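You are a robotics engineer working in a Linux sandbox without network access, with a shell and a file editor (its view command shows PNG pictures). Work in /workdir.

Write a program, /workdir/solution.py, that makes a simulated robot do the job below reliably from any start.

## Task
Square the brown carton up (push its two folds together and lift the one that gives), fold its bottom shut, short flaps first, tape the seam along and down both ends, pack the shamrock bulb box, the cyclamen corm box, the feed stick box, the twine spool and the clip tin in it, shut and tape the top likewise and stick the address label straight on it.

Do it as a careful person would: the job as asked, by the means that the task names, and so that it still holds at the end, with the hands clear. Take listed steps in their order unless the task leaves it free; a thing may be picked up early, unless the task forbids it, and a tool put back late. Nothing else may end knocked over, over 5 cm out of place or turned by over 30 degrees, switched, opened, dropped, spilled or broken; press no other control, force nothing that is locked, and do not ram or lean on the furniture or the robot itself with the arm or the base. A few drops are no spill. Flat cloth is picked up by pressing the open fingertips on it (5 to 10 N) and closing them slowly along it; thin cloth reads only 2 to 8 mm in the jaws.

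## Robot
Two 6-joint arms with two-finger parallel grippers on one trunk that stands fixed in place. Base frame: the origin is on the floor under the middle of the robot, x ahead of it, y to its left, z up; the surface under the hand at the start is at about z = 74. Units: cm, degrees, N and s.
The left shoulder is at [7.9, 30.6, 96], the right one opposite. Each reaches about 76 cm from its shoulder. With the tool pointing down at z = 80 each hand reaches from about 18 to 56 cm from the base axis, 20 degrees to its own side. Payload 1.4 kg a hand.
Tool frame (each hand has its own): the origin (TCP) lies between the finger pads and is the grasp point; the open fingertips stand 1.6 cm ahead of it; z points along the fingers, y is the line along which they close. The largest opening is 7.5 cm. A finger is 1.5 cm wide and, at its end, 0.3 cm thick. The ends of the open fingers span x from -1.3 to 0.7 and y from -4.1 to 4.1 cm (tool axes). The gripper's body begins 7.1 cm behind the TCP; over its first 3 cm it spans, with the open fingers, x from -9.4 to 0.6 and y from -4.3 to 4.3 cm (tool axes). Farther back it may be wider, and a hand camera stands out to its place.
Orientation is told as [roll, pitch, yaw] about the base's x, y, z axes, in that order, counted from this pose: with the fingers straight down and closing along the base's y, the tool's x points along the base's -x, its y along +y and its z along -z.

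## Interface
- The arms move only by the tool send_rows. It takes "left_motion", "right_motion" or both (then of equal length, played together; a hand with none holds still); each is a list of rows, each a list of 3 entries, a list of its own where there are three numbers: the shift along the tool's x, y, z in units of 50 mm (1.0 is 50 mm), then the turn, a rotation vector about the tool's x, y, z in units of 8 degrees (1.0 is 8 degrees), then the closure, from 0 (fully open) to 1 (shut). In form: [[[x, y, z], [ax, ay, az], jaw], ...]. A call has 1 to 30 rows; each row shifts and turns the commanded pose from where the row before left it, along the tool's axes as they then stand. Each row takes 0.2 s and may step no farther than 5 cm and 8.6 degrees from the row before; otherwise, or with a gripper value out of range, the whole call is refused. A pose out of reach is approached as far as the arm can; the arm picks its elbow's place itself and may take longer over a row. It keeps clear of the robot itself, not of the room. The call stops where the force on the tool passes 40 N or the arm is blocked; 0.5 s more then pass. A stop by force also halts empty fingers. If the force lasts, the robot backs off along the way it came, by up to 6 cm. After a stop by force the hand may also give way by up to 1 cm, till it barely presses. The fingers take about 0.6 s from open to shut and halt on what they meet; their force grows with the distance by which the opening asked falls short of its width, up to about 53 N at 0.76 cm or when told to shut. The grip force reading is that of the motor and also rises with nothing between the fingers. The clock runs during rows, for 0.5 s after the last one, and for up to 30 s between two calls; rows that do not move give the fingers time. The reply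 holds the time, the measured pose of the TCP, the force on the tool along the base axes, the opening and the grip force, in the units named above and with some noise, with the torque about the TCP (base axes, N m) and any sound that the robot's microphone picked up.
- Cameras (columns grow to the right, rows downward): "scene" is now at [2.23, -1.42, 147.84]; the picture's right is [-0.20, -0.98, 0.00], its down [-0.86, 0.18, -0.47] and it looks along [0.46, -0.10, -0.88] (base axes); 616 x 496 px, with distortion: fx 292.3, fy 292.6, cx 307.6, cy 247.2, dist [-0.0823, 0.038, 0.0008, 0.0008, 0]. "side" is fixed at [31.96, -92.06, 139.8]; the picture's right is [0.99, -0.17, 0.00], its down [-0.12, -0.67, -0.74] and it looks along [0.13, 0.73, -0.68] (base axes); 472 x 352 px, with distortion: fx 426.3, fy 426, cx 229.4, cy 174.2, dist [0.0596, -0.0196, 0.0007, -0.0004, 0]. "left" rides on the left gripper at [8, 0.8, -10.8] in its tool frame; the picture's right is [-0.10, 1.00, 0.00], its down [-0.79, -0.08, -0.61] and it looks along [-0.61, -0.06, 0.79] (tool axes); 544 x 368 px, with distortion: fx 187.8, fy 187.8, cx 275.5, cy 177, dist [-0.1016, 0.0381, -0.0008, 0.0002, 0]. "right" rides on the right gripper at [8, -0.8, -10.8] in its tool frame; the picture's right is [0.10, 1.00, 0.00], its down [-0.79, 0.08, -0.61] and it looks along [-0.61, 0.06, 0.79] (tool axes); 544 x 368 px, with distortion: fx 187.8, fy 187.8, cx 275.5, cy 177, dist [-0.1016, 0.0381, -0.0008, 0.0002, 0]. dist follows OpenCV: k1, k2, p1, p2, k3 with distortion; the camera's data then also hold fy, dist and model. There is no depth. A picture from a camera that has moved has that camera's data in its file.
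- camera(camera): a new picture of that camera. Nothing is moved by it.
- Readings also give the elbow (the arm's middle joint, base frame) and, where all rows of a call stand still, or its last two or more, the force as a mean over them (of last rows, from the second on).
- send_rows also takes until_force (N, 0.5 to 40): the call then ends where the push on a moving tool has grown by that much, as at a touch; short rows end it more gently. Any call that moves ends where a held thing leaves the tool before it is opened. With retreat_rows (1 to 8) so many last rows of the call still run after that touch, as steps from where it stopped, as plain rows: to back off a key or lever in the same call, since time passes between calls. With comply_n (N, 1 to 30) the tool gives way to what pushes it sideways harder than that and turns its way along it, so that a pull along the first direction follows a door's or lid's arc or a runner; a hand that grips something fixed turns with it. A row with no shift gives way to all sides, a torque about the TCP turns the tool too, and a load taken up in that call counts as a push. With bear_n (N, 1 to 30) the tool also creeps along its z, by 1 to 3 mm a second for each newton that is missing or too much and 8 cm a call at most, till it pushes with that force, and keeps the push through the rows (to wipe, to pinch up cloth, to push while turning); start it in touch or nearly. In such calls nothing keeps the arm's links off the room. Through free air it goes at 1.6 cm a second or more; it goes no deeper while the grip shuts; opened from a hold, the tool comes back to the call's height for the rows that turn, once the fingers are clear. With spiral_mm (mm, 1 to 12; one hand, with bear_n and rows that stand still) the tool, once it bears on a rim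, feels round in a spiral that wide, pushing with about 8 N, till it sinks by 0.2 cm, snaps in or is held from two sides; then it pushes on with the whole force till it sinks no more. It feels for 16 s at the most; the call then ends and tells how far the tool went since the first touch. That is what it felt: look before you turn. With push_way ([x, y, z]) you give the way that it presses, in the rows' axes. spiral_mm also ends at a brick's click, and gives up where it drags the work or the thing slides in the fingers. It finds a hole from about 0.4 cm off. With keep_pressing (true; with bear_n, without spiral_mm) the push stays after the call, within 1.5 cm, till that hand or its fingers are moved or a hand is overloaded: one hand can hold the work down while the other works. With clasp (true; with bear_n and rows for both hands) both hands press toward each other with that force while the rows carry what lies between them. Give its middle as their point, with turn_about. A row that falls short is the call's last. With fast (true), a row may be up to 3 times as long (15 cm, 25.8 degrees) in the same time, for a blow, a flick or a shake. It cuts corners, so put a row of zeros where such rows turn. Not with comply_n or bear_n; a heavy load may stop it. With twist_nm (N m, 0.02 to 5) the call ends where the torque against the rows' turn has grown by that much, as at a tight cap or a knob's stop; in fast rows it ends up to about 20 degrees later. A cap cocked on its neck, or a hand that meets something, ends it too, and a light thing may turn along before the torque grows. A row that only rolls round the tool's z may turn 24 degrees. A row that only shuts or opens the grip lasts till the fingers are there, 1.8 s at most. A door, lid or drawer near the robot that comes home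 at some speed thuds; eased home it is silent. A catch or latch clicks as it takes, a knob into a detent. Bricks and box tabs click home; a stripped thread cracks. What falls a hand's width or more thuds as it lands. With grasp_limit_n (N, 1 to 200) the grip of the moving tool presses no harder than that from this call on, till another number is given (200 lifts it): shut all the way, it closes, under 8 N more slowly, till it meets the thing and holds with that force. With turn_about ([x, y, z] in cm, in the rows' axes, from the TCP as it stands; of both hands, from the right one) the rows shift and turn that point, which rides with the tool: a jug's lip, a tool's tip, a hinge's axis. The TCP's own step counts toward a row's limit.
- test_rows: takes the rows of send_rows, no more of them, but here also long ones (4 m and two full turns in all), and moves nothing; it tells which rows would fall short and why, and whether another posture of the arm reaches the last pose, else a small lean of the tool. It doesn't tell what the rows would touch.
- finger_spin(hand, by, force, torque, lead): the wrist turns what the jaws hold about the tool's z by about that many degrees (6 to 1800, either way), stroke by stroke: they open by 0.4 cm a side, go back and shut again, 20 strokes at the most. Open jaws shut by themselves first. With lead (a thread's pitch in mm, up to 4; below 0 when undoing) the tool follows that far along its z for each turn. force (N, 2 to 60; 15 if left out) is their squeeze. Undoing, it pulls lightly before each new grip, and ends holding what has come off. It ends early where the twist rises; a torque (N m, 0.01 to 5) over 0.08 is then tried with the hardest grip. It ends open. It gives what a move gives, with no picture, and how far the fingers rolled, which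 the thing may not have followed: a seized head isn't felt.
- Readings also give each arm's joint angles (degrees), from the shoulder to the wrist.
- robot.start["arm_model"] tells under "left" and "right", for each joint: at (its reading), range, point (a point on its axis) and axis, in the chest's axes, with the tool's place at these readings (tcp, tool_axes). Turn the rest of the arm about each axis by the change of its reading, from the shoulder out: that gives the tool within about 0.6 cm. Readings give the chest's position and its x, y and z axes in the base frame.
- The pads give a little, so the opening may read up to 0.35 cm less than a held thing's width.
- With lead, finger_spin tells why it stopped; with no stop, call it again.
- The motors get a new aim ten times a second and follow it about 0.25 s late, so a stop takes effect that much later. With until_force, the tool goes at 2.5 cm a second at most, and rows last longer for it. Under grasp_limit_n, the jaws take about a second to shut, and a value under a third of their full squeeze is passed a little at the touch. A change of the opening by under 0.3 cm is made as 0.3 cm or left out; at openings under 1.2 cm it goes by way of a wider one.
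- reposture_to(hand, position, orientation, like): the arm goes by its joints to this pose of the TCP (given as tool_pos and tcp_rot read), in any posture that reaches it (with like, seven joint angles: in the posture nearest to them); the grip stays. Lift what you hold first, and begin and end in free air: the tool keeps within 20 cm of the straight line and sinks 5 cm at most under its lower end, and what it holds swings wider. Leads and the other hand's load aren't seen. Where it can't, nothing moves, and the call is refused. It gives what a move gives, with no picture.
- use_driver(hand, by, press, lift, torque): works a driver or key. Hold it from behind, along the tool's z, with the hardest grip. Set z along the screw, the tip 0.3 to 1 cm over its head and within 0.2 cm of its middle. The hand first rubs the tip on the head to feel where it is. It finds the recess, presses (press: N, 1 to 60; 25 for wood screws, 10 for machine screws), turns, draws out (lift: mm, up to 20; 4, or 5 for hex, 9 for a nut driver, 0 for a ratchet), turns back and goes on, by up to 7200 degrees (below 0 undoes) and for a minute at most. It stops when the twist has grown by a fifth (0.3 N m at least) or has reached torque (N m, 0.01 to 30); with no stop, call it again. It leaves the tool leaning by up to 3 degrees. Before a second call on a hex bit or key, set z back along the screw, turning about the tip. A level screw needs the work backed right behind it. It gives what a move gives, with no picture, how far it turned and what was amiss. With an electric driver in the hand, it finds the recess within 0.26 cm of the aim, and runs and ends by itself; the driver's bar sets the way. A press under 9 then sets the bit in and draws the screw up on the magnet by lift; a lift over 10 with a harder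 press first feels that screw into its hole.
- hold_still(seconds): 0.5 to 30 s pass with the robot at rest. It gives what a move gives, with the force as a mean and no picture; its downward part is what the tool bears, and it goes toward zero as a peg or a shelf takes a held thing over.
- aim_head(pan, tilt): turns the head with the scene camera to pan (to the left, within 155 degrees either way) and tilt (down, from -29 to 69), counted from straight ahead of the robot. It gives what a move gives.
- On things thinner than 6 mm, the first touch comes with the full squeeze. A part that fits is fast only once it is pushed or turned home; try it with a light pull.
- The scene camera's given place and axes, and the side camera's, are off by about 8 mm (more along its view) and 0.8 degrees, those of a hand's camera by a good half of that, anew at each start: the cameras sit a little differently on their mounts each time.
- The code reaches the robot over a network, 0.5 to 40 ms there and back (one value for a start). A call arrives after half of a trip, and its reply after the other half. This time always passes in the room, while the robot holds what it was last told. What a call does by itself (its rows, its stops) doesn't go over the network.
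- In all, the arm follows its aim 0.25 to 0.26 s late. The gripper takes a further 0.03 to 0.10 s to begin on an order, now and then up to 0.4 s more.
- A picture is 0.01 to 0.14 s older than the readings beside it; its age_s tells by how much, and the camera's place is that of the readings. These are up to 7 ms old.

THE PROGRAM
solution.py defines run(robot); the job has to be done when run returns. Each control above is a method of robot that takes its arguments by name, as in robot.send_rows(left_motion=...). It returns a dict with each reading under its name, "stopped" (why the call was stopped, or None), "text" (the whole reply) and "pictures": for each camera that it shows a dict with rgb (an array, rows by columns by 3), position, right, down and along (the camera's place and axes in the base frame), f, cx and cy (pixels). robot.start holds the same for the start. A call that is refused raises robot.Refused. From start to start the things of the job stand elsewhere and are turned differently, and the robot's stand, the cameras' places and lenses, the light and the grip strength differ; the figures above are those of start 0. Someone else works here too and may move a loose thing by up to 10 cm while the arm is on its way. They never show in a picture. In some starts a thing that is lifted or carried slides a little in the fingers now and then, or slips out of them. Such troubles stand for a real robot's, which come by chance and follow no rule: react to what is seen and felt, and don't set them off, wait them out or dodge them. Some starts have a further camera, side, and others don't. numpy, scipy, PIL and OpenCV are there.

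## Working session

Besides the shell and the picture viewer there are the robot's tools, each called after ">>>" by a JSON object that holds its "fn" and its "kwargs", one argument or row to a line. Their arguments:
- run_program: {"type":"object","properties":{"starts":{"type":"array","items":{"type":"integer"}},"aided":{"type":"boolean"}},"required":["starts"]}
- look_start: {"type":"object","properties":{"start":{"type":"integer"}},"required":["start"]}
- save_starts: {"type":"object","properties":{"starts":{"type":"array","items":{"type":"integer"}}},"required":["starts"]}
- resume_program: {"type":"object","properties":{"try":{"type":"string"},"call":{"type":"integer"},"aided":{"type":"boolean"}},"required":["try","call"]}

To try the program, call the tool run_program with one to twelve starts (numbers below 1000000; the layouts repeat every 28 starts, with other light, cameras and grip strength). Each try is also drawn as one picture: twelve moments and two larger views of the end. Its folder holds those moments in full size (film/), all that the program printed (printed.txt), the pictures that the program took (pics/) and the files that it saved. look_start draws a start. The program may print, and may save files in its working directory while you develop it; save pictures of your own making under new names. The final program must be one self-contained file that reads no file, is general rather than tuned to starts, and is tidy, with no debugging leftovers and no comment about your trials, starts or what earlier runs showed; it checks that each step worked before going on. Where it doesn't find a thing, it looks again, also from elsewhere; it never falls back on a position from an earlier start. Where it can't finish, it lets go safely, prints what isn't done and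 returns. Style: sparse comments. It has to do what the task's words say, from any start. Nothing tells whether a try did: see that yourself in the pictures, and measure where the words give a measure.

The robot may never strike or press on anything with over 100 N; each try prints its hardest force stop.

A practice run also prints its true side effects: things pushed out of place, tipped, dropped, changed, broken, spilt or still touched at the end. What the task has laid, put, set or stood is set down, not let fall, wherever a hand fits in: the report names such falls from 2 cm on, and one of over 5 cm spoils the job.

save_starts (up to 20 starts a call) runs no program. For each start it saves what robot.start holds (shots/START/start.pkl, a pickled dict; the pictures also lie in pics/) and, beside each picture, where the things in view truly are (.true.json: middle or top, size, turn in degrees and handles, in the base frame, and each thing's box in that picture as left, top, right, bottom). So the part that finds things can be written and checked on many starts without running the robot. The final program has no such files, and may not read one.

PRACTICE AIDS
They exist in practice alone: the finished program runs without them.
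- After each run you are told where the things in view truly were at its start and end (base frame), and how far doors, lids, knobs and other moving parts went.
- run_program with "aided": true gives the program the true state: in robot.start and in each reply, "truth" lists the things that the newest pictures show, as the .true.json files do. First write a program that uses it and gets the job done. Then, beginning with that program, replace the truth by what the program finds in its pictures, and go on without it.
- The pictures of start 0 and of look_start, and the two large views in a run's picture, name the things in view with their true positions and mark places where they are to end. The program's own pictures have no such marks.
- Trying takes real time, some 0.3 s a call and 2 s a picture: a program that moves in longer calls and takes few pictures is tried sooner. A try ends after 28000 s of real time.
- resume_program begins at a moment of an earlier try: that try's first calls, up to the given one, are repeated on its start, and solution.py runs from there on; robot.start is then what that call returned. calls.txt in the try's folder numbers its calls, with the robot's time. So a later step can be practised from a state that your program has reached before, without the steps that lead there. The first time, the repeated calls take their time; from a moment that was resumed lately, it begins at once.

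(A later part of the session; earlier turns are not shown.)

```bash
cd /workdir && cat src/e_things.py src/f_see.py
```

```text
TABLE = 74.0
LONG, WIDE, CARD, FLAP = 24.35, 17.35, 0.35, 8.6
RIM = (5.1, 4.7)
BOTTOM_UP, LYING, UPRIGHT = -1, 0, 1


class Carton:
    """Axes: along the seam, across it, and from bottom to top. Walls 0 and 2 are the long ones; end 0 is the bottom."""

    def __init__(self, middle, axes, shear=90.0, flaps=None):
        self.middle, self.axes, self.shear = np.array(middle, float), axes, shear
        self.flaps = np.zeros((2, 4)) if flaps is None else np.array(flaps, float)

    def but(self, **changes):
        return Carton(**dict(vars(self), **changes))

    def wall(self, i):
        """Middle, direction, outward normal and length."""
        a, b, h = self.axes.T
        side, sign = a * cos(self.shear) - b * sin(self.shear), 1 if i < 2 else -1
        if i % 2:
            return self.middle + sign * a * LONG / 2, side, sign * cross(h, side), WIDE
        return self.middle - sign * side * WIDE / 2, a, sign * b, LONG

    def flap(self, end, i, angle=None):
        """Hinge middle, hinge direction, direction toward the free edge and outward normal."""
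        middle, along, out, _ = self.wall(i)
        up, angle = self.axes[:, 2] * (2 * end - 1), self.flaps[end, i] if angle is None else angle
        return middle + up * RIM[i % 2], along, up * cos(angle) - out * sin(angle), out * cos(angle) + up * sin(angle)

    def panels(self, without=()):
        boxes = []
        for i in range(4):
            middle, along, out, length = self.wall(i)
            boxes.append(Box(middle, np.column_stack([along, self.axes[:, 2], out]), (length + CARD, 2 * RIM[i % 2], CARD)))
            for end in (0, 1):
                if (end, i) not in without:
                    hinge, along, way, out = self.flap(end, i)
                    boxes.append(Box(hinge + way * FLAP / 2, np.column_stack([along, way, out]), (length - CARD, FLAP, CARD)))
        return boxes

    def corners(self):
        return np.vstack([b.corners() for b in self.panels()])

    def on_table(self, lift=0.0):
        return self.but(middle=self.middle + Z * (TABLE + lift - self.corners()[:, 2].min()))

    def folded(self, angles):
        flaps = self.flaps.copy()
        flaps[self.upper, list(angles)] = list(angles.values())
        return self.but(flaps=flaps)

    def frame(self):
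        """Level directions to the right along the seam and away from the robot, and the middle of the shut upper face."""
        ex = unit(self.axes[:, 0] * vec(1, 1, 0))
        return ex, cross(Z, ex), self.middle + Z * (RIM[0] + CARD / 2)

    def sides(self):
        """The near and the far long wall."""
        return (0, 2) if self.axes[:, 1] @ self.frame()[1] < 0 else (2, 0)

    @property
    def upper(self):
        return int(self.axes[2, 2] > 0)

    @property
    def limp(self):
        """The tube can shear until the short flaps are folded."""
        return not self.flaps.any()

    @property
    def stance(self):
        return round(self.axes[2, 2])

    def rolled(self, angle):
        return self.but(axes=self.axes @ turn(X, angle)).on_table()

    def at(self, place, way):
        return self.but(middle=vec(*place[:2], self.middle[2]), axes=turn(Z, way - bearing(self.axes[:, 0])) @ self.axes)


def moved(a, b):
    return np.linalg.norm(a.middle - b.middle) + 0.2 * np.linalg.norm(rotvec(a.axes.T @ b.axes)) + 0.15 * abs(a.shear - b.shear)


def lying_carton(foot, ex, shear):
    """foot: the middle of the wall that lies on the table."""
    middle = vec(*foot[:2], TABLE + CARD / 2) + (ex * cos(shear) + Z * sin(shear)) * WIDE / 2
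    return Carton(middle, np.column_stack([ex, -Z, cross(Z, ex)]), shear)


class Item:
    def __init__(self, name, middle, yaw, size):
        self.name, self.middle, self.yaw, self.size = name, np.array(middle, float), yaw, np.array(size, float)
        self.round = size[0] == size[1]

    def at(self, place, yaw, floor=TABLE):
        return Item(self.name, vec(*place[:2], floor + self.size[2] / 2), yaw, self.size)

    def box(self):
        return Box(self.middle, turn(Z, self.yaw), self.size)

    def rim(self):
        if self.round:
            return self.middle + np.array([heading(a) for a in range(0, 360, 30)]) * self.size[0] / 2
        return edge_points(self.box().corners()[[0, 2, 6, 4]] + Z * self.size[2] / 2, True, 1.5)

    def yaws(self):
        return self.yaw + np.arange(0, 360, 20 if self.round else 180)

    def grip(self, yaw, lean, bank=0.0):
        """The fingers lean toward the yaw, and bank sideways."""
        way = heading(yaw)
        R = turn(way, bank) @ aim(way * sin(lean) - Z * cos(lean), -way)
        height = max(self.size[2] / 2 - 0.9, 2.1 - self.size[2] / 2)
        return self.middle + Z * height - way * (0.4 if self.round else 1.1) * sin(lean) / sin(33), R


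def sample(image, pixels):
    pixels = np.asarray(pixels, np.float32)
    return cv2.remap(np.asarray(image, np.float32), pixels[..., 0], pixels[..., 1], cv2.INTER_LINEAR)


def prism(middle, radius, height, sides=16):
    ring = np.array([heading(a) for a in np.arange(sides) * 360 / sides]) * radius
    return np.vstack([middle + ring + Z * height / 2, middle + ring - Z * height / 2])


def hulls(cam, solids, z):
    """For each convex solid, its outline on the plane and the numbers of the corners that make it."""
    first = 0
    for solid in solids:
        flat = cam.cast(solid, z)[:, :2]
        order = cv2.convexHull(flat.astype(np.float32), returnPoints=False).ravel()
        yield flat[order], order + first
        first += len(solid)


def outline(cam, solids, step):
    """Points on the solids' common outline, as weights of their corners, with their pixels and outward normals."""
    corners = np.vstack(solids)
    shapes = list(hulls(cam, solids, TABLE))
    weights, outs = [], []
    for flat, order in shapes:
        for a, b, edge in zip(order, np.roll(order, -1), np.roll(flat, -1, 0) - flat):
            shares = np.arange(0.5, np.linalg.norm(corners[a] - corners[b]) / step + 0.2)
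            part = np.zeros((len(shares), len(corners)))
            part[:, b] = shares / max(len(shares), 1)
            part[:, a] = 1 - part[:, b]
            weights.append(part)
            outs.append(np.tile(unit([edge[1], -edge[0], 1e-9]), (len(shares), 1)))
    weights, outs = np.vstack(weights), np.vstack(outs)
    points = cam.cast(weights @ corners, TABLE)
    free = (points - cam.pos) @ cam.R[:, 2] > 3
    for flat, _ in shapes:
        edges, to = np.roll(flat, -1, 0) - flat, (points + outs * 0.3)[:, None, :2] - flat
        free &= (edges[:, 0] * to[..., 1] - edges[:, 1] * to[..., 0]).min(1) < 0
    pixels = cam.project(points)
    along = cam.project(points + np.cross(Z, outs) * 0.1) - pixels
    normals = along[:, ::-1] * (-1, 1) / (np.linalg.norm(along, axis=1, keepdims=True) + 1e-9)
    free &= ((pixels > 5) & (pixels < np.array(cam.rgb.shape[1::-1]) - 6)).all(1)
    return weights[free], pixels[free], normals[free]


def borders(cam, solids, inside, outside, reach, step):
    """Finds the step from one colour to the other within some pixels of the outline."""
    weights, pixels, normals = outline(cam, solids, step)
    if not len(pixels):
        return weights, pixels, normals, 0
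    span = np.arange(-reach - 5, reach + 5.1, 0.5)
    lines = pixels[:, None] + normals[:, None] * span[:, None]
    kernel = np.r_[np.ones(6), np.zeros(9)][None] / 6
    match = np.minimum(cv2.filter2D(sample(inside, lines), -1, kernel), cv2.filter2D(sample(outside, lines), -1, kernel[:, ::-1]))
    match *= np.abs(span) <= reach
    blend = cv2.filter2D(sample(outside, lines) - sample(inside, lines), -1, np.sign(np.arange(-4.0, 5))[None]) / 8
    rows, at = np.arange(len(pixels)), np.argmax((match > 0.7) * (2 + blend - 0.4 * np.abs(span) / reach), 1)
    found = match[rows, at] > 0.7
    colours = sample(cam.smooth, lines)[rows[:, None], np.clip(at[:, None] + np.arange(-6, 7), 0, len(span) - 1)]
    before, after = colours[:, :2].mean(1, keepdims=True), colours[:, -2:].mean(1, keepdims=True)
    shares = ((colours - after) * (before - after)).sum(2) / (((before - after) ** 2).sum(2) + 1e-6)
    offsets = span[at] + 0.5 * (np.clip(shares[:, 2:-2], 0, 1).sum(1) - 4.5)
    return weights[found], (pixels + normals * offsets[:, None])[found], normals[found], len(pixels)


def misses(cam, solids, border):
    weights, pixels, normals, _ = border
    return ((cam.project(weights @ np.vstack(solids)) - pixels) * normals).sum(1)


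def refine(cams, shape, guess, inside, spread, reaches=(5, 3, 2), step=0.5, outside=("table",)):
    """Fits the shape's values to its borders with the ground. Gives them, their deviations and the share of the outline seen."""
    values, spread = np.array(guess, float), np.array(spread, float)
    masks = [(cam.mask(*inside) & ~own_hand(cam), cam.mask(*outside) & ~cam.mask(*inside)) for cam in cams]
    for reach in reaches:
        found = [borders(cam, shape(values), *pair, reach, step) for cam, pair in zip(cams, masks)]
        for scale in (0.5 * reach, 0.25 * reach):
            trials = [shape(values + change) for change in np.vstack([0 * spread, np.diag(spread) * 0.002])]
            r, *moved = (np.concatenate([misses(cam, solids, border) for cam, border in zip(cams, found)]) for solids in trials)
            J = (np.array(moved) - r).T / 0.002
            weights = 0.5 / (1 + (r / scale) ** 2) ** 2
            cover = np.linalg.inv((J.T * weights) @ J + np.eye(len(values)))
            values = values - spread * (cover @ ((J.T * weights) @ r + (values - guess) / spread))
    return values, spread * np.sqrt(np.diag(cover)), (np.abs(r) < 1.2).sum() / max(1, sum(border[3] for border in found))


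def plan_view(cam, image, middle, half, z, cell):
    """The image as a map of the level plane: rows along x, columns along y."""
    steps = np.arange(-round(half / cell), round(half / cell) + 1) * cell
    points = np.stack(np.broadcast_arrays(middle[0] + steps[:, None], middle[1] + steps, z), -1)
    return sample(image, cam.project(points)) * ((points - cam.pos) @ cam.R[:, 2] > 3)


def search(cam, shape, guess, score, reach, turns, cell=0.4, rim=1.6):
    """The place (x, y, yaw) near the guess where the shape best covers what scores high and is rimmed by what scores low."""
    best = (-np.inf,)
    z = np.vstack(shape(guess))[:, 2].mean()
    size = np.linalg.norm(cam.cast(np.vstack(shape(guess)), z)[:, :2] - guess[:2], axis=1).max() + rim + 1
    seen, count = plan_view(cam, score, guess, size + reach, z, cell), round(size / cell)
    for yaw in guess[2] + np.asarray(turns):
        body = np.zeros((2 * count + 1,) * 2, np.uint8)
        for flat, _ in hulls(cam, shape(vec(*guess[:2], yaw)), z):
            cv2.fillConvexPoly(body, np.int32(((flat - guess[:2]) / cell + count)[:, ::-1] * 16), 1, shift=4)
        around = cv2.dilate(body, cv2.getStructuringElement(cv2.MORPH_ELLIPSE, (2 * round(rim / cell) + 1,) * 2)) - body
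        fits = cv2.matchTemplate(seen, np.float32(body / body.sum() - around / around.sum()), cv2.TM_CCORR)
        at = np.unravel_index(fits.argmax(), fits.shape)
        best = max(best, (fits.max(), *(guess[:2] + (np.array(at) - len(fits) // 2) * cell), yaw))
    return np.array(best[1:]), best[0]


def flat_carton(place):
    """The four panels of the folded tube, flaps and all; the place is that of the wall on the table."""
    ex, ey = heading(place[2]), heading(place[2] + 90)
    panels = ((-11.7, 0, 12.3, 0, 13.7), (12.3, 0, 29.2, 0.6, 13.3), (-11.7, 0.35, 5.3, 0.95, 13.3), (5.3, 0.95, 29.2, 0.95, 13.7))
    return [np.array([vec(*place[:2], TABLE + z + up) + ex * s + ey * w for s, z in (p[:2], p[2:4]) for w in (-p[4], p[4]) for up in (0, CARD)])
            for p in panels]


def table_box(front, left, thick=2.35):
    return Box((front + 35, left - 60, TABLE - thick / 2), np.eye(3), (70, 120, thick))


def own_hand(cam):
    """The part of a hand camera's picture that the hand may fill."""
    mask = np.zeros(cam.rgb.shape[:2], np.uint8)
    if cam.name in HANDS:
        p, R = cam.reading
        fingers, body = hand_points(round(cam.opening, 1))
        seen = (cam.pos, cam.R)
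        cam.pos, cam.R = cam.given
        for part in (*np.split(fingers, 2), body[body[:, 0] < 1]):
            cv2.fillConvexPoly(mask, cv2.convexHull(np.int32(cam.project(part @ R.T + p))), 1)
        cam.pos, cam.R = seen
    return cv2.dilate(mask, np.ones((21, 21))) > 0


ARM_SPREAD = vec(0.8, 0.25, 0.25, 2.5, 2.5, 2.5, 1.0, 1.0, 0.5, 0.4, 0.4, 0.4, 0.4, 0.4, 0.4)
HEAD_SPREAD = vec(0.7, 0.7, 0.7, 0.8, 0.8, 1.2)


def calibrate(rig, cams, table, flat, reaches):
    """Fits the errors of the head and the arms to the outlines of the table and the flat carton in all pictures."""
    parts = {"scene": slice(5, 11), "left": slice(11, 26), "right": slice(26, 41)}
    spread = np.r_[np.full(5, 20.0), HEAD_SPREAD, ARM_SPREAD, ARM_SPREAD]
    mean = np.r_[table, flat, np.zeros(36)]
    values = np.r_[table, flat, rig.head_error, rig.arms["left"].errors, rig.arms["right"].errors]
    masks = []
    for cam in cams:
        green, card, free = cam.mask("table"), cam.mask("card"), ~own_hand(cam)
        masks.append([(green, ~green & ~card & free), (card, green)])

    def shapes(v):
        return [table_box(*v[:2]).corners()], flat_carton(v[2:5])

    def residuals(cam, found, v):
        rig.place(cam, v[parts[cam.name]])
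        return np.concatenate([misses(cam, solids, border) for solids, border in zip(shapes(v), found)])

    for reach in reaches:
        found = [[borders(rig.place(cam, values[parts[cam.name]]), solids, *pair, reach, step)
                  for solids, pair, step in zip(shapes(values), pairs, (2, 1))] for cam, pairs in zip(cams, masks)]
        for scale in reach * vec(0.8, 0.4, 0.2):
            normal, slope = np.diag(spread ** -2.0), (values - mean) / spread ** 2
            for cam, border in zip(cams, found):
                used = np.r_[0:5, parts[cam.name]]
                r = residuals(cam, border, values)
                J = np.column_stack([residuals(cam, border, values + step) - r for step in np.eye(41)[used] * 0.01]) / 0.01
                weights = 1 / (1 + (r / scale) ** 2) ** 2 / (1 + scale ** 2)
                # No picture counts for more than the arm's play allows.
                play = J[:, -6:] * 0.1
                W = np.diag(weights) - (play.T * weights).T @ np.linalg.solve(np.eye(6) + (play.T * weights) @ play, play.T * weights)
                normal[np.ix_(used, used)] += J.T @ W @ J
                slope[used] += J.T @ W @ r
            values = values - np.linalg.solve(normal, slope)
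    rig.head_error = values[parts["scene"]]
    for h in HANDS:
        rig.arms[h].errors = values[parts[h]]
        rig.sync(h)
    for cam in cams:
        rig.place(cam)
    return values[:2], values[2:5]


def find_table(cam):
    """The x of the table's front edge and the y of its left one."""
    score = np.float32(cam.mask("table"))
    return search(cam, lambda place: [table_box(*(place[:2] + (-35, 60))).corners()], vec(62, -22, 0), score, 25, [0], 0.5, 4)[0][:2] + (-35, 60)


def find_flat(cam):
    score = np.float32(cam.mask("card")) - cam.mask("table")
    place, fit = search(cam, flat_carton, vec(45, -20, -90), score, 24, np.arange(-45, 46, 3), 0.6, 2.4)
    return place if fit > 1.1 else None


ITEMS = {"shamrock bulb box": ("green", (7.5, 4.8, 4.0)), "cyclamen corm box": ("pink", (7.5, 4.8, 4.0)),
         "feed stick box": ("blue", (9.0, 4.2, 2.4)), "twine spool": ("tan", (4.8, 4.8, 3.8)), "clip tin": ("yellow", (5.4, 5.4, 3.0))}
ROUND = ("twine spool", "clip tin")
LABEL = vec(11.4, 7.6, 0.02)
ROLLER = vec(14.15, -5.05, 0)


def covered(cam, solids, grow=0):
    """The pixels that the solids fill."""
    mask = np.zeros(cam.rgb.shape[:2], np.uint8)
    for flat, _ in hulls(cam, solids, TABLE):
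        rim = edge_points(np.c_[flat, np.full(len(flat), TABLE)], True, 2)
        cv2.fillPoly(mask, [np.int32(np.clip(cam.project(rim), -2000, 2000) * 16)], 1, shift=4)
    return cv2.dilate(mask, np.ones((2 * grow + 1,) * 2)) > 0


def arms_in_view(rig, cam):
    solids = []
    for hand in set(HANDS) - {cam.name}:
        p, R = rig.pose(hand)
        fingers, body = hand_points(round(rig.opening(hand), 1))
        solids += [part @ R.T + p for part in (*np.split(fingers, 2), body)]
        balls = [prism(middle, radius, 1.5 * radius, 8) for middle, radius in zip(*arm_balls(hand, rig.arms[hand].joints(p, R)))]
        solids += [np.vstack(pair) for pair in zip(balls, balls[1:])]
    return covered(cam, [solid for solid in solids if solid[:, 2].max() < cam.pos[2] - 3], 1)


def locate(cam, shapes, guess, reach, turns, colours, others=(), ignore=None, least=0.6, cell=0.4):
    """Looks for a thing of these colours on the table. Gives its place and the number of the shape that fits best, or None twice."""
    free = ~own_hand(cam) if ignore is None else ~own_hand(cam) & ~ignore
    rough = np.float32((cam.mask(*colours) - 0.3 * cam.mask("table")) * free)
    score = rough + np.float32(0.7 * cam.mask(*others, *colours) * free)
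    best = (0, None, None)
    for number, shape in enumerate(shapes):
        place, _ = search(cam, shape, np.array(guess, float), rough, reach, turns, cell * 1.5)
        place, fit = search(cam, shape, vec(*place[:2], guess[2]), score, 3.5, turns, cell)
        scale = np.clip(cam.K[0, 0] / np.linalg.norm(cam.pos - vec(*place[:2], TABLE)), 3, 8)
        place, _, seen = refine([cam], shape, place, colours + others, (1.5, 1.5, 10), (scale, 3, 2))
        body = covered(cam, shape(place))
        filled = (cam.mask(*colours) & body & free).sum() / max(1, (body & free).sum())
        if seen > 0.2 and filled > least and seen + fit - 0.05 * number > best[0]:
            best = (seen + fit - 0.05 * number, place, number)
    return best[1:]


def item_shape(size):
    length, width, height = size
    if length == width:
        solid = prism(0 * Z, length / 2, height)
    elif length == height:
        solid = prism(0 * Z, length / 2, width) @ turn(X, 90)
    else:
        solid = Box(0 * Z, np.eye(3), size).corners()
    return lambda place: [solid @ turn(Z, place[2]).T + vec(*place[:2], TABLE + height / 2)]


def find_item(cam, name, near, reach, ignore=None, tumbled=False):
    """One that has tumbled may lie on its side."""
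    colour, (a, b, c) = ITEMS[name]
    sizes = [(a, b, c), (a, c, b)][:1 + tumbled]
    turns = [0] if a == b and not tumbled else np.arange(-90, 90, 7.5)
    others, least = (("white", "print"), 0.12) if colour == "green" else (("white",), 0.3)
    place, face = locate(cam, map(item_shape, sizes), vec(*near[:2], 0), reach, turns, (colour,), others, ignore, least)
    return None if place is None else Item(name, vec(*place[:2], TABLE + sizes[face][2] / 2), place[2], sizes[face])


def gun_solids(middle, axes):
    """The handle, the roll, the tape from there to the roller, and the side plate."""
    handle = Box((-8.8, -1.65, 0), np.eye(3), (13.1, 2.3, 3.3)).corners()
    nose = np.vstack([prism(ROLLER, 1.25, 4.8, 12), prism(vec(7, 4.8, 0), 0.1, 4.8, 3)])
    plate = np.vstack([prism(ROLLER - Z * 2.7, 1.25, 0.4, 12), prism(vec(-1.5, -1.65, -2.7), 2.2, 0.4, 8)])
    return [part @ axes.T + middle for part in (handle, prism(vec(3.9, 1, 0), 5.25, 4.8, 24), nose, plate)]


def lying_gun(place):
    return vec(*place[:2], TABLE + 2.9), turn(Z, place[2])


def find_gun(cam, near, reach, ignore=None):
    """From close above, only a part of the gun shows, so it has to lie about as expected."""
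    most = 30 if cam.name in HANDS and reach < 20 else 180
    return locate(cam, [lambda place: gun_solids(*lying_gun(place))[:2]], near, reach, np.arange(-most, most + 1, 5), ("red", "tape"), ("warm",), ignore, 0.4)[0]


def find_roller(cam, middle, axes):
    """The roller of the gun that is held about so, or None."""
    def gun(v):
        return middle + axes @ v[:3], axes @ from_rotvec(vec(0, *v[3:]))

    colours, ground = ("warm", "card", "tape"), ("table", "white", "grey")
    score = cv2.GaussianBlur(np.float32(cam.mask(*colours)) - cam.mask(*ground), (0, 0), 1)
    points = np.vstack(gun_solids(middle, axes)[1:])
    aside = max(np.arange(-3, 3.1, 0.5), key=lambda t: sample(score, cam.project(points + axes[:, 2] * t)[None]).sum() - abs(t))
    values, _, seen = refine([cam], lambda v: gun_solids(*gun(v))[1:], (1, 0, aside, 0, 0), colours, (0.8, 0.6, 2, 4, 3), (8, 5, 3, 2), 0.3, ground)
    place, turned = gun(values)
    return place + turned @ ROLLER if seen > 0.3 else None


def feeder_boxes(place, under=0.0):
    """The place is that of the label, which points away from the robot."""
    top, axes = vec(*place[:2], TABLE + 7.5), turn(Z, place[2])
    return {"feeder": Box(top + axes @ vec(2.85, 0, -3.75), axes, (10.7, 11.8, 7.5)), "feeder label": Box(top - Z * under / 2, axes, LABEL + Z * under)}


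def feeder_shape(place):
    return [box.corners() for box in feeder_boxes(place).values()]


def find_feeder(cam, near, reach, ignore=None):
    return locate(cam, [feeder_shape], near, reach, np.arange(-45, 46, 5), ("grey", "white"), (), ignore)[0]


def label_strip(pinch, way, dip, droop):
    """The label as it hangs from the fingertips, in four flat pieces."""
    ahead, across = heading(way), heading(way + 90) * LABEL[1] / 2
    dips = dip + droop * vec(0, 0.55, 0.9, 1)
    steps = vec(1.8, 3.2, 3.2, 3.2)[:, None] * (np.outer(cos(dips), ahead) - np.outer(sin(dips), Z))
    joints = pinch - steps[0] + np.cumsum(np.vstack([0 * Z, steps]), 0)
    return [np.array([a + across, a - across, b + across, b - across]) for a, b in zip(joints, joints[1:])]


def find_label(cam, pinch, way, dip=0.0, droop=0.0):
    """The point 1.8 cm from the label's near end, and its direction; None where it is not seen."""
    def shape(v):
        return label_strip(vec(*v[:2], pinch[2]), v[2], dip, v[3])

    ground = ("table", "card", "tape")
    score = np.float32(cam.mask("white")) - 0.5 * cam.mask(*ground)
    place, fit = search(cam, lambda p: shape(np.r_[p, droop]), vec(*pinch[:2], way), score, 2.5, np.arange(-24, 25, 4), 0.25, 1.0)
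    values, _, seen = refine([cam], shape, np.r_[place, droop], ("white",), (1, 1, 8, droop / 4 + 1e-3), (4, 3, 2), 0.3, ground)
    return (vec(*values[:2], pinch[2]), values[2]) if fit > 0.5 and seen > 0.3 else None


def poster_box(place):
    axes = turn(Z, place[2]) @ turn(Y, 27)
    return Box(vec(*place[:2], TABLE) + axes @ vec(0.2, 0, 14.85), axes, (0.4, 42, 29.7))


def find_poster(cam, table):
    def shape(place):
        return [poster_box(place).corners()]

    score = np.float32(cam.mask("white")) - cam.mask("table")
    place, _ = search(cam, shape, vec(table[0] + 45, table[1] - 60, 0), score, 20, np.arange(-24, 25, 3), 0.6)
    return refine([cam], shape, place, ("grey", "white"), (2, 2, 4))[0]


def mislit(cam, carton):
    """The share of the carton that looks wrong: only what faces up is bright, and tape lies along the seam. It tells like outlines apart."""
    panels = carton.panels()
    pixels = 2 * np.argwhere((cam.mask("card", "tape") & covered(cam, [box.corners() for box in panels]))[::2, ::2])
    if not len(pixels):
        return 1.0
    rays, depths = cam.rays(pixels[:, ::-1]), []
    for box in panels:
        start, ways = (cam.pos - box.middle) @ box.axes, rays @ box.axes
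        far = -start[2] / ways[:, 2]
        depths.append(np.where((np.abs(start + ways * far[:, None])[:, :2] < box.half[:2] + 0.3).all(1), far, 1e3))
    ups = np.array([box.axes[2, 2] for box in panels])[np.argmin(depths, 0)]
    aside = np.abs((cam.pos + rays * np.min(depths, 0)[:, None] - carton.middle) @ carton.axes[:, 1])
    light, tape = cam.tone[(*pixels.T, 2)], cam.mask("tape")[tuple(pixels.T)]
    return np.where(tape, 2 * (aside > 4.5), ((ups > 0.7) & (light < -0.1)) | ((ups < 0.3) & (light > 0.05))).mean()


def track(cam, guess, reach, turns, shear):
    """The carton on the table near the guess, the share of its outline that is seen, and the share that the picture denies."""
    def carton(v):
        return guess.but(middle=vec(*v[:2], 0), axes=turn(Z, v[2]) @ guess.axes, shear=max(guess.shear + v[3], 1.0)).on_table()

    def shape(v):
        return [box.corners() for box in carton(v).panels()]

    card, table = cam.mask("card", "tape"), cam.mask("table")
    angles = np.linspace(-turns, turns, 2 * round(turns / 3) + 1)
    place, _ = search(cam, lambda p: shape(np.r_[p, 0]), vec(*guess.middle[:2], 0), np.float32(card) - table, reach, angles)
    values, _, seen = refine([cam], shape, np.r_[place, 0], ("card", "tape"), (2, 2, 6, shear + 1e-3), (10, 6, 3, 2), 0.7)
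    _, pixels, normals = outline(cam, shape(values), 0.7)
    inner, outer = (pixels[:, None] + normals[:, None] * side * np.arange(3, 9)[:, None] for side in (-1, 1))
    body = covered(cam, shape(values))
    wrong = (sample(table & body, inner).min(1) > 0.5) | (sample(card & ~body, outer).min(1) > 0.5)
    return carton(values), seen, wrong.mean()
```

```bash
cd /workdir && cat src/k_pack.py; cat /tmp/v4.py; cat tools/items.py
```

```text
# Along the seam, across it, the end toward which the fingers lean, and their leans: three for boxes, two for round things.
SLOTS = [(6.5, -3.3, 1, (31, 35, 27)), (6.4, 2.3, 1, (31, 35, 27)), (-6.4, 2.3, -1, (31, 35, 27)), (-6.4, -3.4, -1, (34, 37)), (-0.7, -3.4, -1, (0, 5))]
LEANS = (0, 15, 30, 40, 50)


def slots_for(item, free):
    return [slot for slot in (SLOTS[3:] if item.name in ROUND else SLOTS[:3]) if slot in free]


class Packer(Taper):
    def fit(self, hand, item):
        """A function that tells how well the hand fits at the item: positive where it reaches and is clear."""
        arm = self.rig.arms[hand]
        gaps = self.room.checker(hand, min(7.5, item.size[1] + 2.2), ("table", "item " + item.name), self.carton.panels(), ())
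        overhead = self.room.boxes["feeder label"].distance(item.rim()).min()

        def merit(yaw, lean, bank=0.0):
            p, R = item.grip(yaw, lean, bank)
            spare = min(arm.reach(p + Z * up, R) for up in (0, 5)) - 8
            return spare if spare < 0 else min(spare / 5, 2.5, gaps(arm.joints(p, R))[1].min() - 0.4, 3 * overhead - 1)
        return merit

    def pick(self, hand, item, yaw, lean, bank=0.0):
        """Gives False where the item has gone elsewhere or stays behind."""
        rig, room, name = self.rig, self.room, item.name
        p, R = item.grip(yaw, lean, bank)
        skew = 0 if item.round else abs(wrap(yaw - item.yaw, 180))
        jaw = jaw_for(item.size[1] + 2.2 + skew / 10)
        self.go(hand, p + Z * 7, R, jaw, 2)
        self.look_again(hand, name, partial(self.see_item, name), item.middle)
        seen = self.items[name]
        turned = 0 if item.round else wrap(seen.yaw - item.yaw, 180)
        p, R = seen.grip(yaw + turned, lean, bank)
        if np.linalg.norm(rig.goal[hand][0] - p - Z * 7) > 2 or abs(turned) > 12:
            return False
        self.must({hand: [(p + Z * 4.5, R), (p,)]}, step=1.2)
        self.must({hand: [(p, R, 1)]}, grasp_limit_n=SOFT_GRIP)
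        if not -0.8 < rig.opening(hand) - item.size[1] < 0.9 + skew / 12 + abs(bank) / 15:
            self.must({hand: [(p, R, jaw), (p + Z * 7,)]}, step=2)
            self.tumbled.add(name)
            return False
        room.forget("item " + name)
        self.take_up(hand, name, (seen.box().corners() - p) @ R, partial(self.set_down, hand, seen, p, R))
        self.must({hand: [(p + Z * 5,)]}, step=1.5)
        return True

    def release(self, hand, item):
        self.unload(hand)
        self.note(item)
        self.must({hand: [(None, None, jaw_for(self.rig.opening(hand) + 1.2))]})

    def set_down(self, hand, item, p, R):
        self.go(hand, p + Z * 5, R, wanted=2)
        self.must({hand: [(p - Z * 0.3,), ()]}, step=0.8)
        self.release(hand, item)
        self.must({hand: [(p + Z * 7,)]}, step=2)

    def best_packing(self, item, slots):
        """Merit, slot, and the right hand's yaw and lean at the item."""
        merit = self.fit("right", item)
        options = [(merit(yaw, lean) - 0.3 * rank, slot, yaw, lean) for slot in slots for rank, lean in enumerate(slot[3]) for yaw in item.yaws()]
        return max(options, key=lambda option: option[0])

    def stow(self, item, slot, lean):
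        """Lowers the held item along the carton's middle, then shifts it to its place."""
        rig, carton = self.rig, self.carton
        ex, ey, _ = carton.frame()
        placed = item.at(carton.middle + ex * slot[0] + ey * slot[1], bearing(ex * slot[2]), TABLE + 2 * CARD)
        p, R = placed.grip(placed.yaw, lean)
        foot = R.T @ (placed.middle - p - Z * placed.size[2] / 2)
        p, R, _ = self.room.ease("right", p + R @ foot, R, foot, item.size[1] + 1, (2, 4, 6), wanted=1.0, skip=("table", "item"), extra=carton.panels(), other=())
        middle = p - ey * ((p - carton.middle) @ ey) * 0.8
        middle += ex * (np.clip((p - carton.middle) @ ex, -5, 5) - (p - carton.middle) @ ex)
        tips = [middle + Z * up for up in (21.5, 17, 12, 7)]
        poses = self.room.stroke("right", tips, [R], [carton.panels()] * 4, point=np.zeros(3), opening=item.size[1], wanted=1.5, other=())
        self.go("right", *poses[0], wanted=2)
        poses.append((p + Z * 4.5, R))
        if rig.follow({"right": poses[1:]}, step=1.5):
            rig.follow({"right": [(p - Z * 0.3,), ()]}, step=0.7)
        height = rig.pose("right")[0][2]
        if height < p[2] + 4.3 and not self.slipped("right"):
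            self.packed[item.name] = slot
            self.release("right", placed)
        self.must({"right": [pose for pose in poses[:0:-1] if pose[0][2] > height] + poses[:1]}, step=2)
        if item.name not in self.packed:
            raise Failed(f"the {item.name} did not go in")

    def best_take(self, item, hands=HANDS, leans=LEANS):
        """Merit, hand, yaw, lean and bank."""
        best = (-np.inf,)
        twists = [(0, 0)] if item.round else list(product((0, 10, -10, 20, -20), (0, 12, -12)))
        for hand in hands:
            merit = self.fit(hand, item)
            for lean, (skew, bank), yaw in product(leans, twists, item.yaws()):
                loss = abs(skew) / 16 + abs(bank) / 12 + lean / 100 + 0.3 * (hand == "right")
                if 2.5 - loss > best[0]:
                    best = max(best, (merit(yaw + skew, lean, bank) - loss, hand, yaw + skew, lean, bank))
        return best

    def neighbours(self, item):
        return [box for key, box in self.room.boxes.items() if key not in ("table", "item " + item.name)] + self.carton.panels()

    def free_place(self, item, take, zones, slots, space):
        """Outside the zones and, if it can be, where the right hand packs the item from."""
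        _, hand, _, lean, bank = take
        others = self.neighbours(item)

        def gap(points):
            return min([box.distance(points).min() + 2.1 - space for box in others] + [zone.distance(points).min() for zone in zones])

        spots = [vec(x, y, TABLE + 2) for x in np.arange(self.table[0] + 3, 70, space + 0.4) for y in np.arange(self.table[1] - 3, -18, -space - 0.4)]
        best = (-np.inf, None)
        for spot in sorted((s for s in spots if gap(s) > 4.2), key=lambda s: np.linalg.norm(s - shoulder("right"))):
            far = np.linalg.norm(spot - shoulder("right")) / 25
            if best[0] > 2.4 - far:
                break
            for there in (item.at(spot, to) for to in range(-180, 180, 20)):
                clear = gap(there.rim())
                if clear > 2.1 and self.room.boxes["table"].distance(there.rim() * (1, 1, 0) + Z * (TABLE - 4)).max() < -0.3:
                    merit = min(self.fit(hand, there)(there.yaw, lean, bank), 1.5, clear / 2.5)
                    if merit > -0.3 and merit + 1 - far > best[0]:
                        merit += np.clip(self.best_packing(there, slots[:1])[0], 0, 1) - far
                        best = max(best, (merit, there), key=lambda option: option[0])
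        return best[1]

    def relay(self, item, zones, slots):
        takes = sorted((self.best_take(item, [hand], [lean]) for hand in HANDS for lean in LEANS), reverse=True)
        for space, take in product((2.1, 1), [take for take in takes if take[0] >= min(takes[0][0], 0.2)]):
            there = self.free_place(item, take, zones, slots, space)
            if there:
                break
        else:
            raise Failed(f"no place was found to set the {item.name}")
        _, hand, yaw, lean, bank = take
        self.rest(HANDS[hand == "left"])
        if self.pick(hand, item, yaw, lean, bank):
            self.set_down(hand, there, *there.grip(there.yaw, lean, bank))
        self.rest("right")

    def drag(self, item):
        """Shifts an item that cannot be gripped to a better place, with a fingertip behind it or on it. Gives False if there is no way."""
        others = self.neighbours(item)
        now = np.array([box.distance(item.rim()).min() for box in others])
        for far, way in product((5, 8, 12, 16), map(heading, sorted(range(-180, 180, 20), key=lambda a: -abs(a)))):
            ends = item, item.at(item.middle + way * far, item.yaw)
            swept = np.vstack([item.rim() + way * s for s in np.arange(1, far + 0.5)])
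            if self.room.boxes["table"].distance(swept * (1, 1, 0) + Z * (TABLE - 4)).max() > -1.5:
                continue
            if any(box.distance(swept).min() < min(gap, 1.5) for box, gap in zip(others, now)) or self.best_take(ends[1])[0] < 1:
                continue
            back, half = ((item.middle - item.rim()) @ way).max() + 1.3, item.size[2] / 2
            styles = ((Z * half - way, (15, 30), 8, 1), (Z * (1.2 - half) - way * back, (20, 35, 55), 90, 0))
            for (offset, leans, play, press), hand in product(styles, HANDS):
                out = heading(bearing(item.middle - shoulder(hand)))
                choices = [R for lean in leans for R in spun(out * sin(lean) - Z * cos(lean), -Z, (0, 90, -90))]
                start, end = self.room.stroke(hand, [at.middle + offset for at in ends], choices, [self.carton.panels() + [at.box()] for at in ends],
                                              stiff=(0.6, 0.6, 0.3), wanted=1.5, play=play, skip=("item " + item.name,), other=())
                if self.room.cost < 3:
                    self.rest(HANDS[hand == "left"])
                    self.go(hand, start[0] + Z * 5, start[1], 1, 1.5)
                    down, pull = (-Z * 5 * press, TIP), ((way * 2 - Z * 5) * press, TIP)
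                    self.must({hand: [start, (*start, 1, down), (*start, 1, pull), end, (*end, 1, NO_PUSH), (end[0] + Z * 5,)]}, step=0.7)
                    self.note(ends[1])
                    self.tumbled.add(item.name)
                    self.rest(hand)
                    self.seek(item.name, partial(self.see_item, item.name), ends[1].middle, far + 3)
                    return True
        return False

    def shift_one(self, names, zones, free):
        """Moves the easiest of these items; where none can be had, one that lies next to them."""
        takes = sorted(((min(self.best_take(self.items[name])[0], 1) - self.items[name].middle[0] / 500, name) for name in names), reverse=True)
        merit, name = takes[0]
        if merit < 0.2:
            if any(self.drag(self.items[name]) for _, name in takes):
                return
            beside = [i for i in self.items.values() if i.name not in self.packed and np.linalg.norm(i.middle - self.items[name].middle) < 16]
            zones = zones + [Box(self.items[name].middle, np.eye(3), (16, 16, 16))]
            name = max(beside, key=lambda i: self.best_take(i)[0]).name
        item = self.items[name]
        self.relay(item, zones, slots_for(item, free))

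    def in_the_way(self, zones, margin):
        return [name for name, item in self.items.items() if name not in self.packed and any(z.distance(item.rim()).min() < margin for z in zones)]

    def clear(self, zones, margin=1.7):
        """Gives True if anything had to be moved."""
        for count in range(12):
            blocking = self.in_the_way(zones, margin)
            if not blocking:
                return count > 0
            self.shift_one(blocking, zones, SLOTS)
        raise Failed("the work place could not be cleared")

    def pack(self):
        for _ in range(24):
            free = [slot for slot in SLOTS if slot not in self.packed.values()]
            waiting = [name for name in ITEMS if name not in self.packed]
            if not waiting:
                self.room.forget("item")
                return
            options = [(self.best_packing(item, slots_for(item, free)), item) for item in map(self.items.get, waiting)]
            (merit, slot, yaw, lean), item = max(options, key=lambda option: option[0][0])
            if merit < 0.3:
                self.shift_one(waiting, [], free)
                continue
            self.rest("left")
            if self.pick("right", item, yaw, lean):
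                self.stow(item, slot, lean)
                self.see_carton()
        raise Failed("not packed: " + ", ".join(waiting))
exec(open('/workdir/tools/items.py').read())
from multiprocessing import Pool
def one(k):
    o=S[k]; c,h=camof(o); rng=np.random.default_rng(k); out=[]
    for far in (0.7,8):
        near=o['true'][:3]+heading(rng.uniform(0,360))*far
        it=find_item(c,o['name'],near,12,h,False)
        out.append(None if it is None else vec(*it.middle,it.yaw))
    return out
sel=[k for k,o in enumerate(S) if o['tilt']<5 and (len(sys.argv)<2 or sys.argv[1] in o['name'])]
with Pool(2) as p: res=dict(zip(sel,p.map(one,sel)))
pickle.dump(res,open('/tmp/res.pkl','wb'))
for name in ITEMS:
  for hand in (0,1):
    for j in (0,1):
      R=[(S[k],res[k][j]) for k in sel if S[k]['name']==name and (S[k]['cam']['name'] in HANDS)==hand]
      if not R: continue
      e=np.array([np.linalg.norm((s-o['true'])[:2]) for o,s in R if s is not None]); a=np.array([abs(wrap(s[3]-o['true'][3],180)) for o,s in R if s is not None])*(name not in ROUND)
      print(name[:8],'hand ' if hand else 'scene',j,len(R),'lost',len(R)-len(e),np.percentile(e,[50,90,100]).round(2),np.percentile(a,[50,90,100]).round(0),' '.join(f"{o['run'][:3]}.{o['run'][9:]}/{o['i']}{'L' if s is None else ''}" for o,s in R if s is None or np.linalg.norm((s-o['true'])[:2])>1.4)[:150])
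exec(open('/workdir/tools/vis.py').read())
S=pickle.load(open('/tmp/items.pkl','rb'))
def camof(o):
    d=o['cam']; c=Camera(dict(rgb=d['rgb'],position=d['pos'],right=d['R'][:,0],down=d['R'][:,1],along=d['R'][:,2],f=1,cx=0,cy=0)); vars(c).update(d)
    return c,np.unpackbits(o['hidden'])[:c.rgb[...,0].size].reshape(c.rgb.shape[:2])>0
def picture(o,seen,r=75):
    c,h=camof(o); sh=item_shape(ITEMS[o['name']][1]); im=c.rgb.copy()
    t=vec(*o['true'][:2],o['true'][3]); im=draw(c,sh(t),im,(0,255,255))
    if seen is not None: im=draw(c,sh(vec(*seen[:2],seen[3])),im)
    u,v=np.clip(c.project(o['true'][:3]).astype(int),r,np.array(im.shape[1::-1])-r); im=im[v-r:v+r,u-r:u+r].copy()
    cv2.putText(im,f"{o['run'][:3]}.{o['run'][9:]} {o['i']}",(2,10),0,.35,(255,0,0)); return im
```

```bash
cd /workdir && cat tools/sub.py && cat tools/mk.sh && cat tools/vis.py && python3 /tmp/v4.py shamrock; ls old | tail -5
```

```text
def sub(f,a,b):
    f=f if '/' in f else f'/workdir/src/{f}.py'
    s=open(f).read(); assert s.count(a)==1,(f,a,s.count(a)); open(f,'w').write(s.replace(a,b))
def cut(f,a,b,new):
    f=f if '/' in f else f'/workdir/src/{f}.py'
    s=open(f).read(); i=s.index(a); j=s.index(b,i) if b else len(s); open(f,'w').write(s[:i]+new+s[j:])
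#!/bin/bash
# usage: mk.sh experiment.py [run_dir call]  -> solution.py = src/* + dbg + experiment (+ replay)
cd /workdir
cat src/*.py tools/devcal.py tools/dbg.py $1 > solution.py
SRC=None; N=0
if [ -n "$2" ]; then SRC="'$(ls -d /workdir/runs/$2*)'"; N=$3; fi
cat >> solution.py <<X

_run = run
def run(robot):
    try: _run(Proxy(robot, $SRC, $N))
    except Exception: print(_tb.format_exc())
X
python3 -m py_compile solution.py
import json,sys,glob,pickle
import numpy as np, cv2
from PIL import Image, ImageDraw
for _f in sorted(glob.glob('/workdir/src/*.py')): exec(open(_f).read())
np.set_printoptions(precision=2,suppress=True,linewidth=200)
def load(f):
    d=json.load(open(f[:-4]+'.json')); d['rgb']=np.array(Image.open(f).convert('RGB')); return Camera(d)
def tri(obs):
    A=np.zeros((3,3));b=np.zeros(3)
    for c,px in obs:
        d=unit(c.rays(np.array(px,float))); M=np.eye(3)-np.outer(d,d); A+=M;b+=M@c.pos
    p=np.linalg.solve(A,b)
    return p,[np.round(c.project(p)-px,1) for c,px in obs]
def ortho(c,o,ex,ey,w,h,res=0.1):
    u,v=np.meshgrid(np.arange(0,w,res),np.arange(0,h,res))
    px=c.project(o+u[...,None]*ex+v[...,None]*ey).astype(np.float32)
    return cv2.remap(c.rgb,px[...,0],px[...,1],cv2.INTER_CUBIC)
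def records(run):
    out=[]
    with open(sorted(glob.glob(f'/workdir/runs/{run}*'))[0]+'/rec.pkl','rb') as f:
        while True:
            try: out.append(pickle.load(f))
            except EOFError: break
    return out
def cam_of(rec,name=None):
    P=rec[2]['pictures']; d=dict(P[name] if name else list(P.values())[0]); d['rgb']=cv2.imdecode(d['rgb'],1); return Camera(d)
def thing(rec,name):
    for t in rec[2].get('truth',[]):
        if t['name']==name: return t
def pose_of(rec,h): return np.array(rec[2][h+'_tool_pos']),rpy(*rec[2][h+'_tcp_rot'])
def replay(run):
    """rig + cameras of a recorded run (no calibration applied)"""
    rs=records(run)
    class FR: start=dict(rs[0][2])
    rig=Rig(FR()); cams=[]
    for i,r in enumerate(rs[1:],1):
        if r[0]=='camera':
            name=r[1]['camera']; c=cam_of(r); c.name,c.given,c.truth,c.n=name,(c.pos,c.R),{t['name']:t for t in r[2].get('truth',[])},i
            if name in HANDS: c.reading,c.opening=rig.reading(name),rig.opening(name)
            cams.append(c)
        elif 'left_tool_pos' in r[2]: rig.last=r[2]
    return rig,cams
def draw(cam,solids,im=None,col=(255,255,0),pts=None):
    im=cam.rgb.copy() if im is None else im
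    for p in outline(cam,solids,.5)[1]: im[int(p[1]+.5),int(p[0]+.5)]=col
    if pts is not None:
        for p in pts: im[int(p[1]+.5),int(p[0]+.5)]=(255,0,0)
    return im
def save(ims,cols,scale=1,f='a'):
    ims=[cv2.resize(i,None,fx=scale,fy=scale,interpolation=cv2.INTER_AREA if scale<1 else cv2.INTER_NEAREST) for i in ims]; h=max(i.shape[0] for i in ims); w=max(i.shape[1] for i in ims)
    ims=[np.pad(i,((0,h-i.shape[0]),(0,w-i.shape[1]),(0,0))) for i in ims]; ims+=[0*ims[0]]*(-len(ims)%cols)
    Image.fromarray(np.vstack([np.hstack(ims[i:i+cols]) for i in range(0,len(ims),cols)])).save(f'/workdir/v/{f}.png')
def calibrated(run):
    rig,cams=replay(run); sc=cams[0]; tb=find_table(sc); fl=find_flat(sc)
    use=[sc]+[c for c in cams if c.name=='left'][:6]+[c for c in cams if c.name=='right'][:6]
    tb,fl=calibrate(rig,[sc],tb,fl,(8,4,3))
    if len(use)>1: tb,fl=calibrate(rig,use,tb,fl,(30,20,10,5,3))
    for c in cams: rig.place(c)
    return rig,cams,tb,fl
sys.path.insert(0,'/workdir/tools'); from layouts import layout
def true_flat(n):
    t=layout(n)['brown carton inside']; true=vec(*t['top'][:2],0)+heading(t['yaw']+90)*4.5; true[2]=t['yaw']; return true
def shot(n):
    class FR: start=pickle.load(open(f'/workdir/shots/{n}/start.pkl','rb'))
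    rig=Rig(FR()); c=Camera(FR.start['pictures']['scene']); c.name,c.given='scene',(c.pos,c.R)
    tb=find_table(c); fl=true_flat(n); tb,fl=calibrate(rig,[c],tb,fl,(10,6,4,3)); return rig,c,tb,fl
def to_seen(n,fl,p):
    t=true_flat(n); return turn(Z,fl[2]-t[2])@(vec(*p)-vec(*t[:2],0))+vec(*fl[:2],0)
def fit_truth(truth,guess):
    obs=[];a=guess.shear;fl=guess.flaps.copy();W=('front','right','back','left')
    for t in truth.values():
        w=t['name'].split()
        if t['name']=='brown carton': obs.append((None,0,t['centre']))
        elif 'carton' in w and w[-1]=='wall':
            obs.append((None,W.index(w[2]),t['centre'])); a=180-t['now'] if w[2]=='back' else t['now']
        elif 'carton' in w and w[-1]=='flap':
            e=int(w[3]=='top'); fl[e,W.index(w[2])]=t['now']; obs.append((e,W.index(w[2]),t['pivot']))
    if len(obs)<3: return None
    def make(x): return Carton(guess.middle+x[:3],from_rotvec(x[3:6])@guess.axes,a,fl)
    def f(x):
        c=make(x); return np.r_[np.concatenate([(c.wall(i)[0] if e is None else c.flap(e,i)[0])-p for e,i,p in obs]),x*.002]
    return make(least_squares(f,np.zeros(6)).x)
def state_of(run):
    f=sorted(glob.glob(f'/workdir/runs/{run}*/state*.pkl'),key=lambda f:int(f.split('state')[-1][:-4]))[-1]; return pickle.load(open(f,'rb'))
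def placed(run):
    """cameras of a run with the run's own calibration"""
    rig,cams=replay(run); st=state_of(run); rig.head_error=st['rig']['head_error']
    for h in HANDS: rig.arms[h].errors=st['rig']['arms'][h]['errors']
    return rig,[rig.place(c) for c in cams]
def crop(cam,im,p,r=110):
    u,v=cam.project(np.array(p,float)).astype(int); return im[max(v-r,0):v+r,max(u-r,0):u+r]
def job_at(run,step):
    """the saved state at a step's start"""
    d=sorted(glob.glob(f'/workdir/runs/{run}*'))[0]; K={c.__name__:c for c in (Box,Carton,Item,Arm)}
    def live(o):
        if isinstance(o,dict) and '__kind' in o:
            x=object.__new__(K[o['__kind']]); x.__dict__.update({k:live(v) for k,v in o.items() if k!='__kind'}); return x
        if isinstance(o,dict): return {k:live(v) for k,v in o.items()}
        if type(o) in (list,tuple): return type(o)(live(v) for v in o)
        return o
    s=[x for x in (live(pickle.load(open(f,'rb'))) for f in glob.glob(d+'/state*.pkl')) if x['step']==step][0]
    rs=records(run)
    class FR: start=dict(rs[0][2])
    J=Job(FR()); vars(J).update(s['job']); vars(J.rig).update(s['rig']); vars(J.room).update(s['room']); return J,rs
shamrock scene 0 70 lost 3 [0.26 0.34 0.51] [1. 3. 7.] 108.21/65L 108.21/76L 108.21/87L
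shamrock scene 1 70 lost 3 [0.24 0.37 0.54] [1. 3. 8.] 108.21/65L 108.21/76L 108.21/87L
shamrock hand  0 89 lost 7 [0.27 1.12 7.55] [ 1.  4. 28.] 108.21/60L 108.21/64 108.21/73L 108.21/84 108.21/95 111.13/313L 111.19/323 111.19/330L 111.2/388 111.27/69L 111.27/73L 111.5/491L 111.5/498
shamrock hand  1 89 lost 5 [0.26 0.83 6.02] [ 1.  5. 20.] 104.11/51 104.8/383L 108.21/62 108.21/73L 108.21/95L 111.13/313 111.19/323L 111.2/390L
src19a
src6
src7
src8
src9
```

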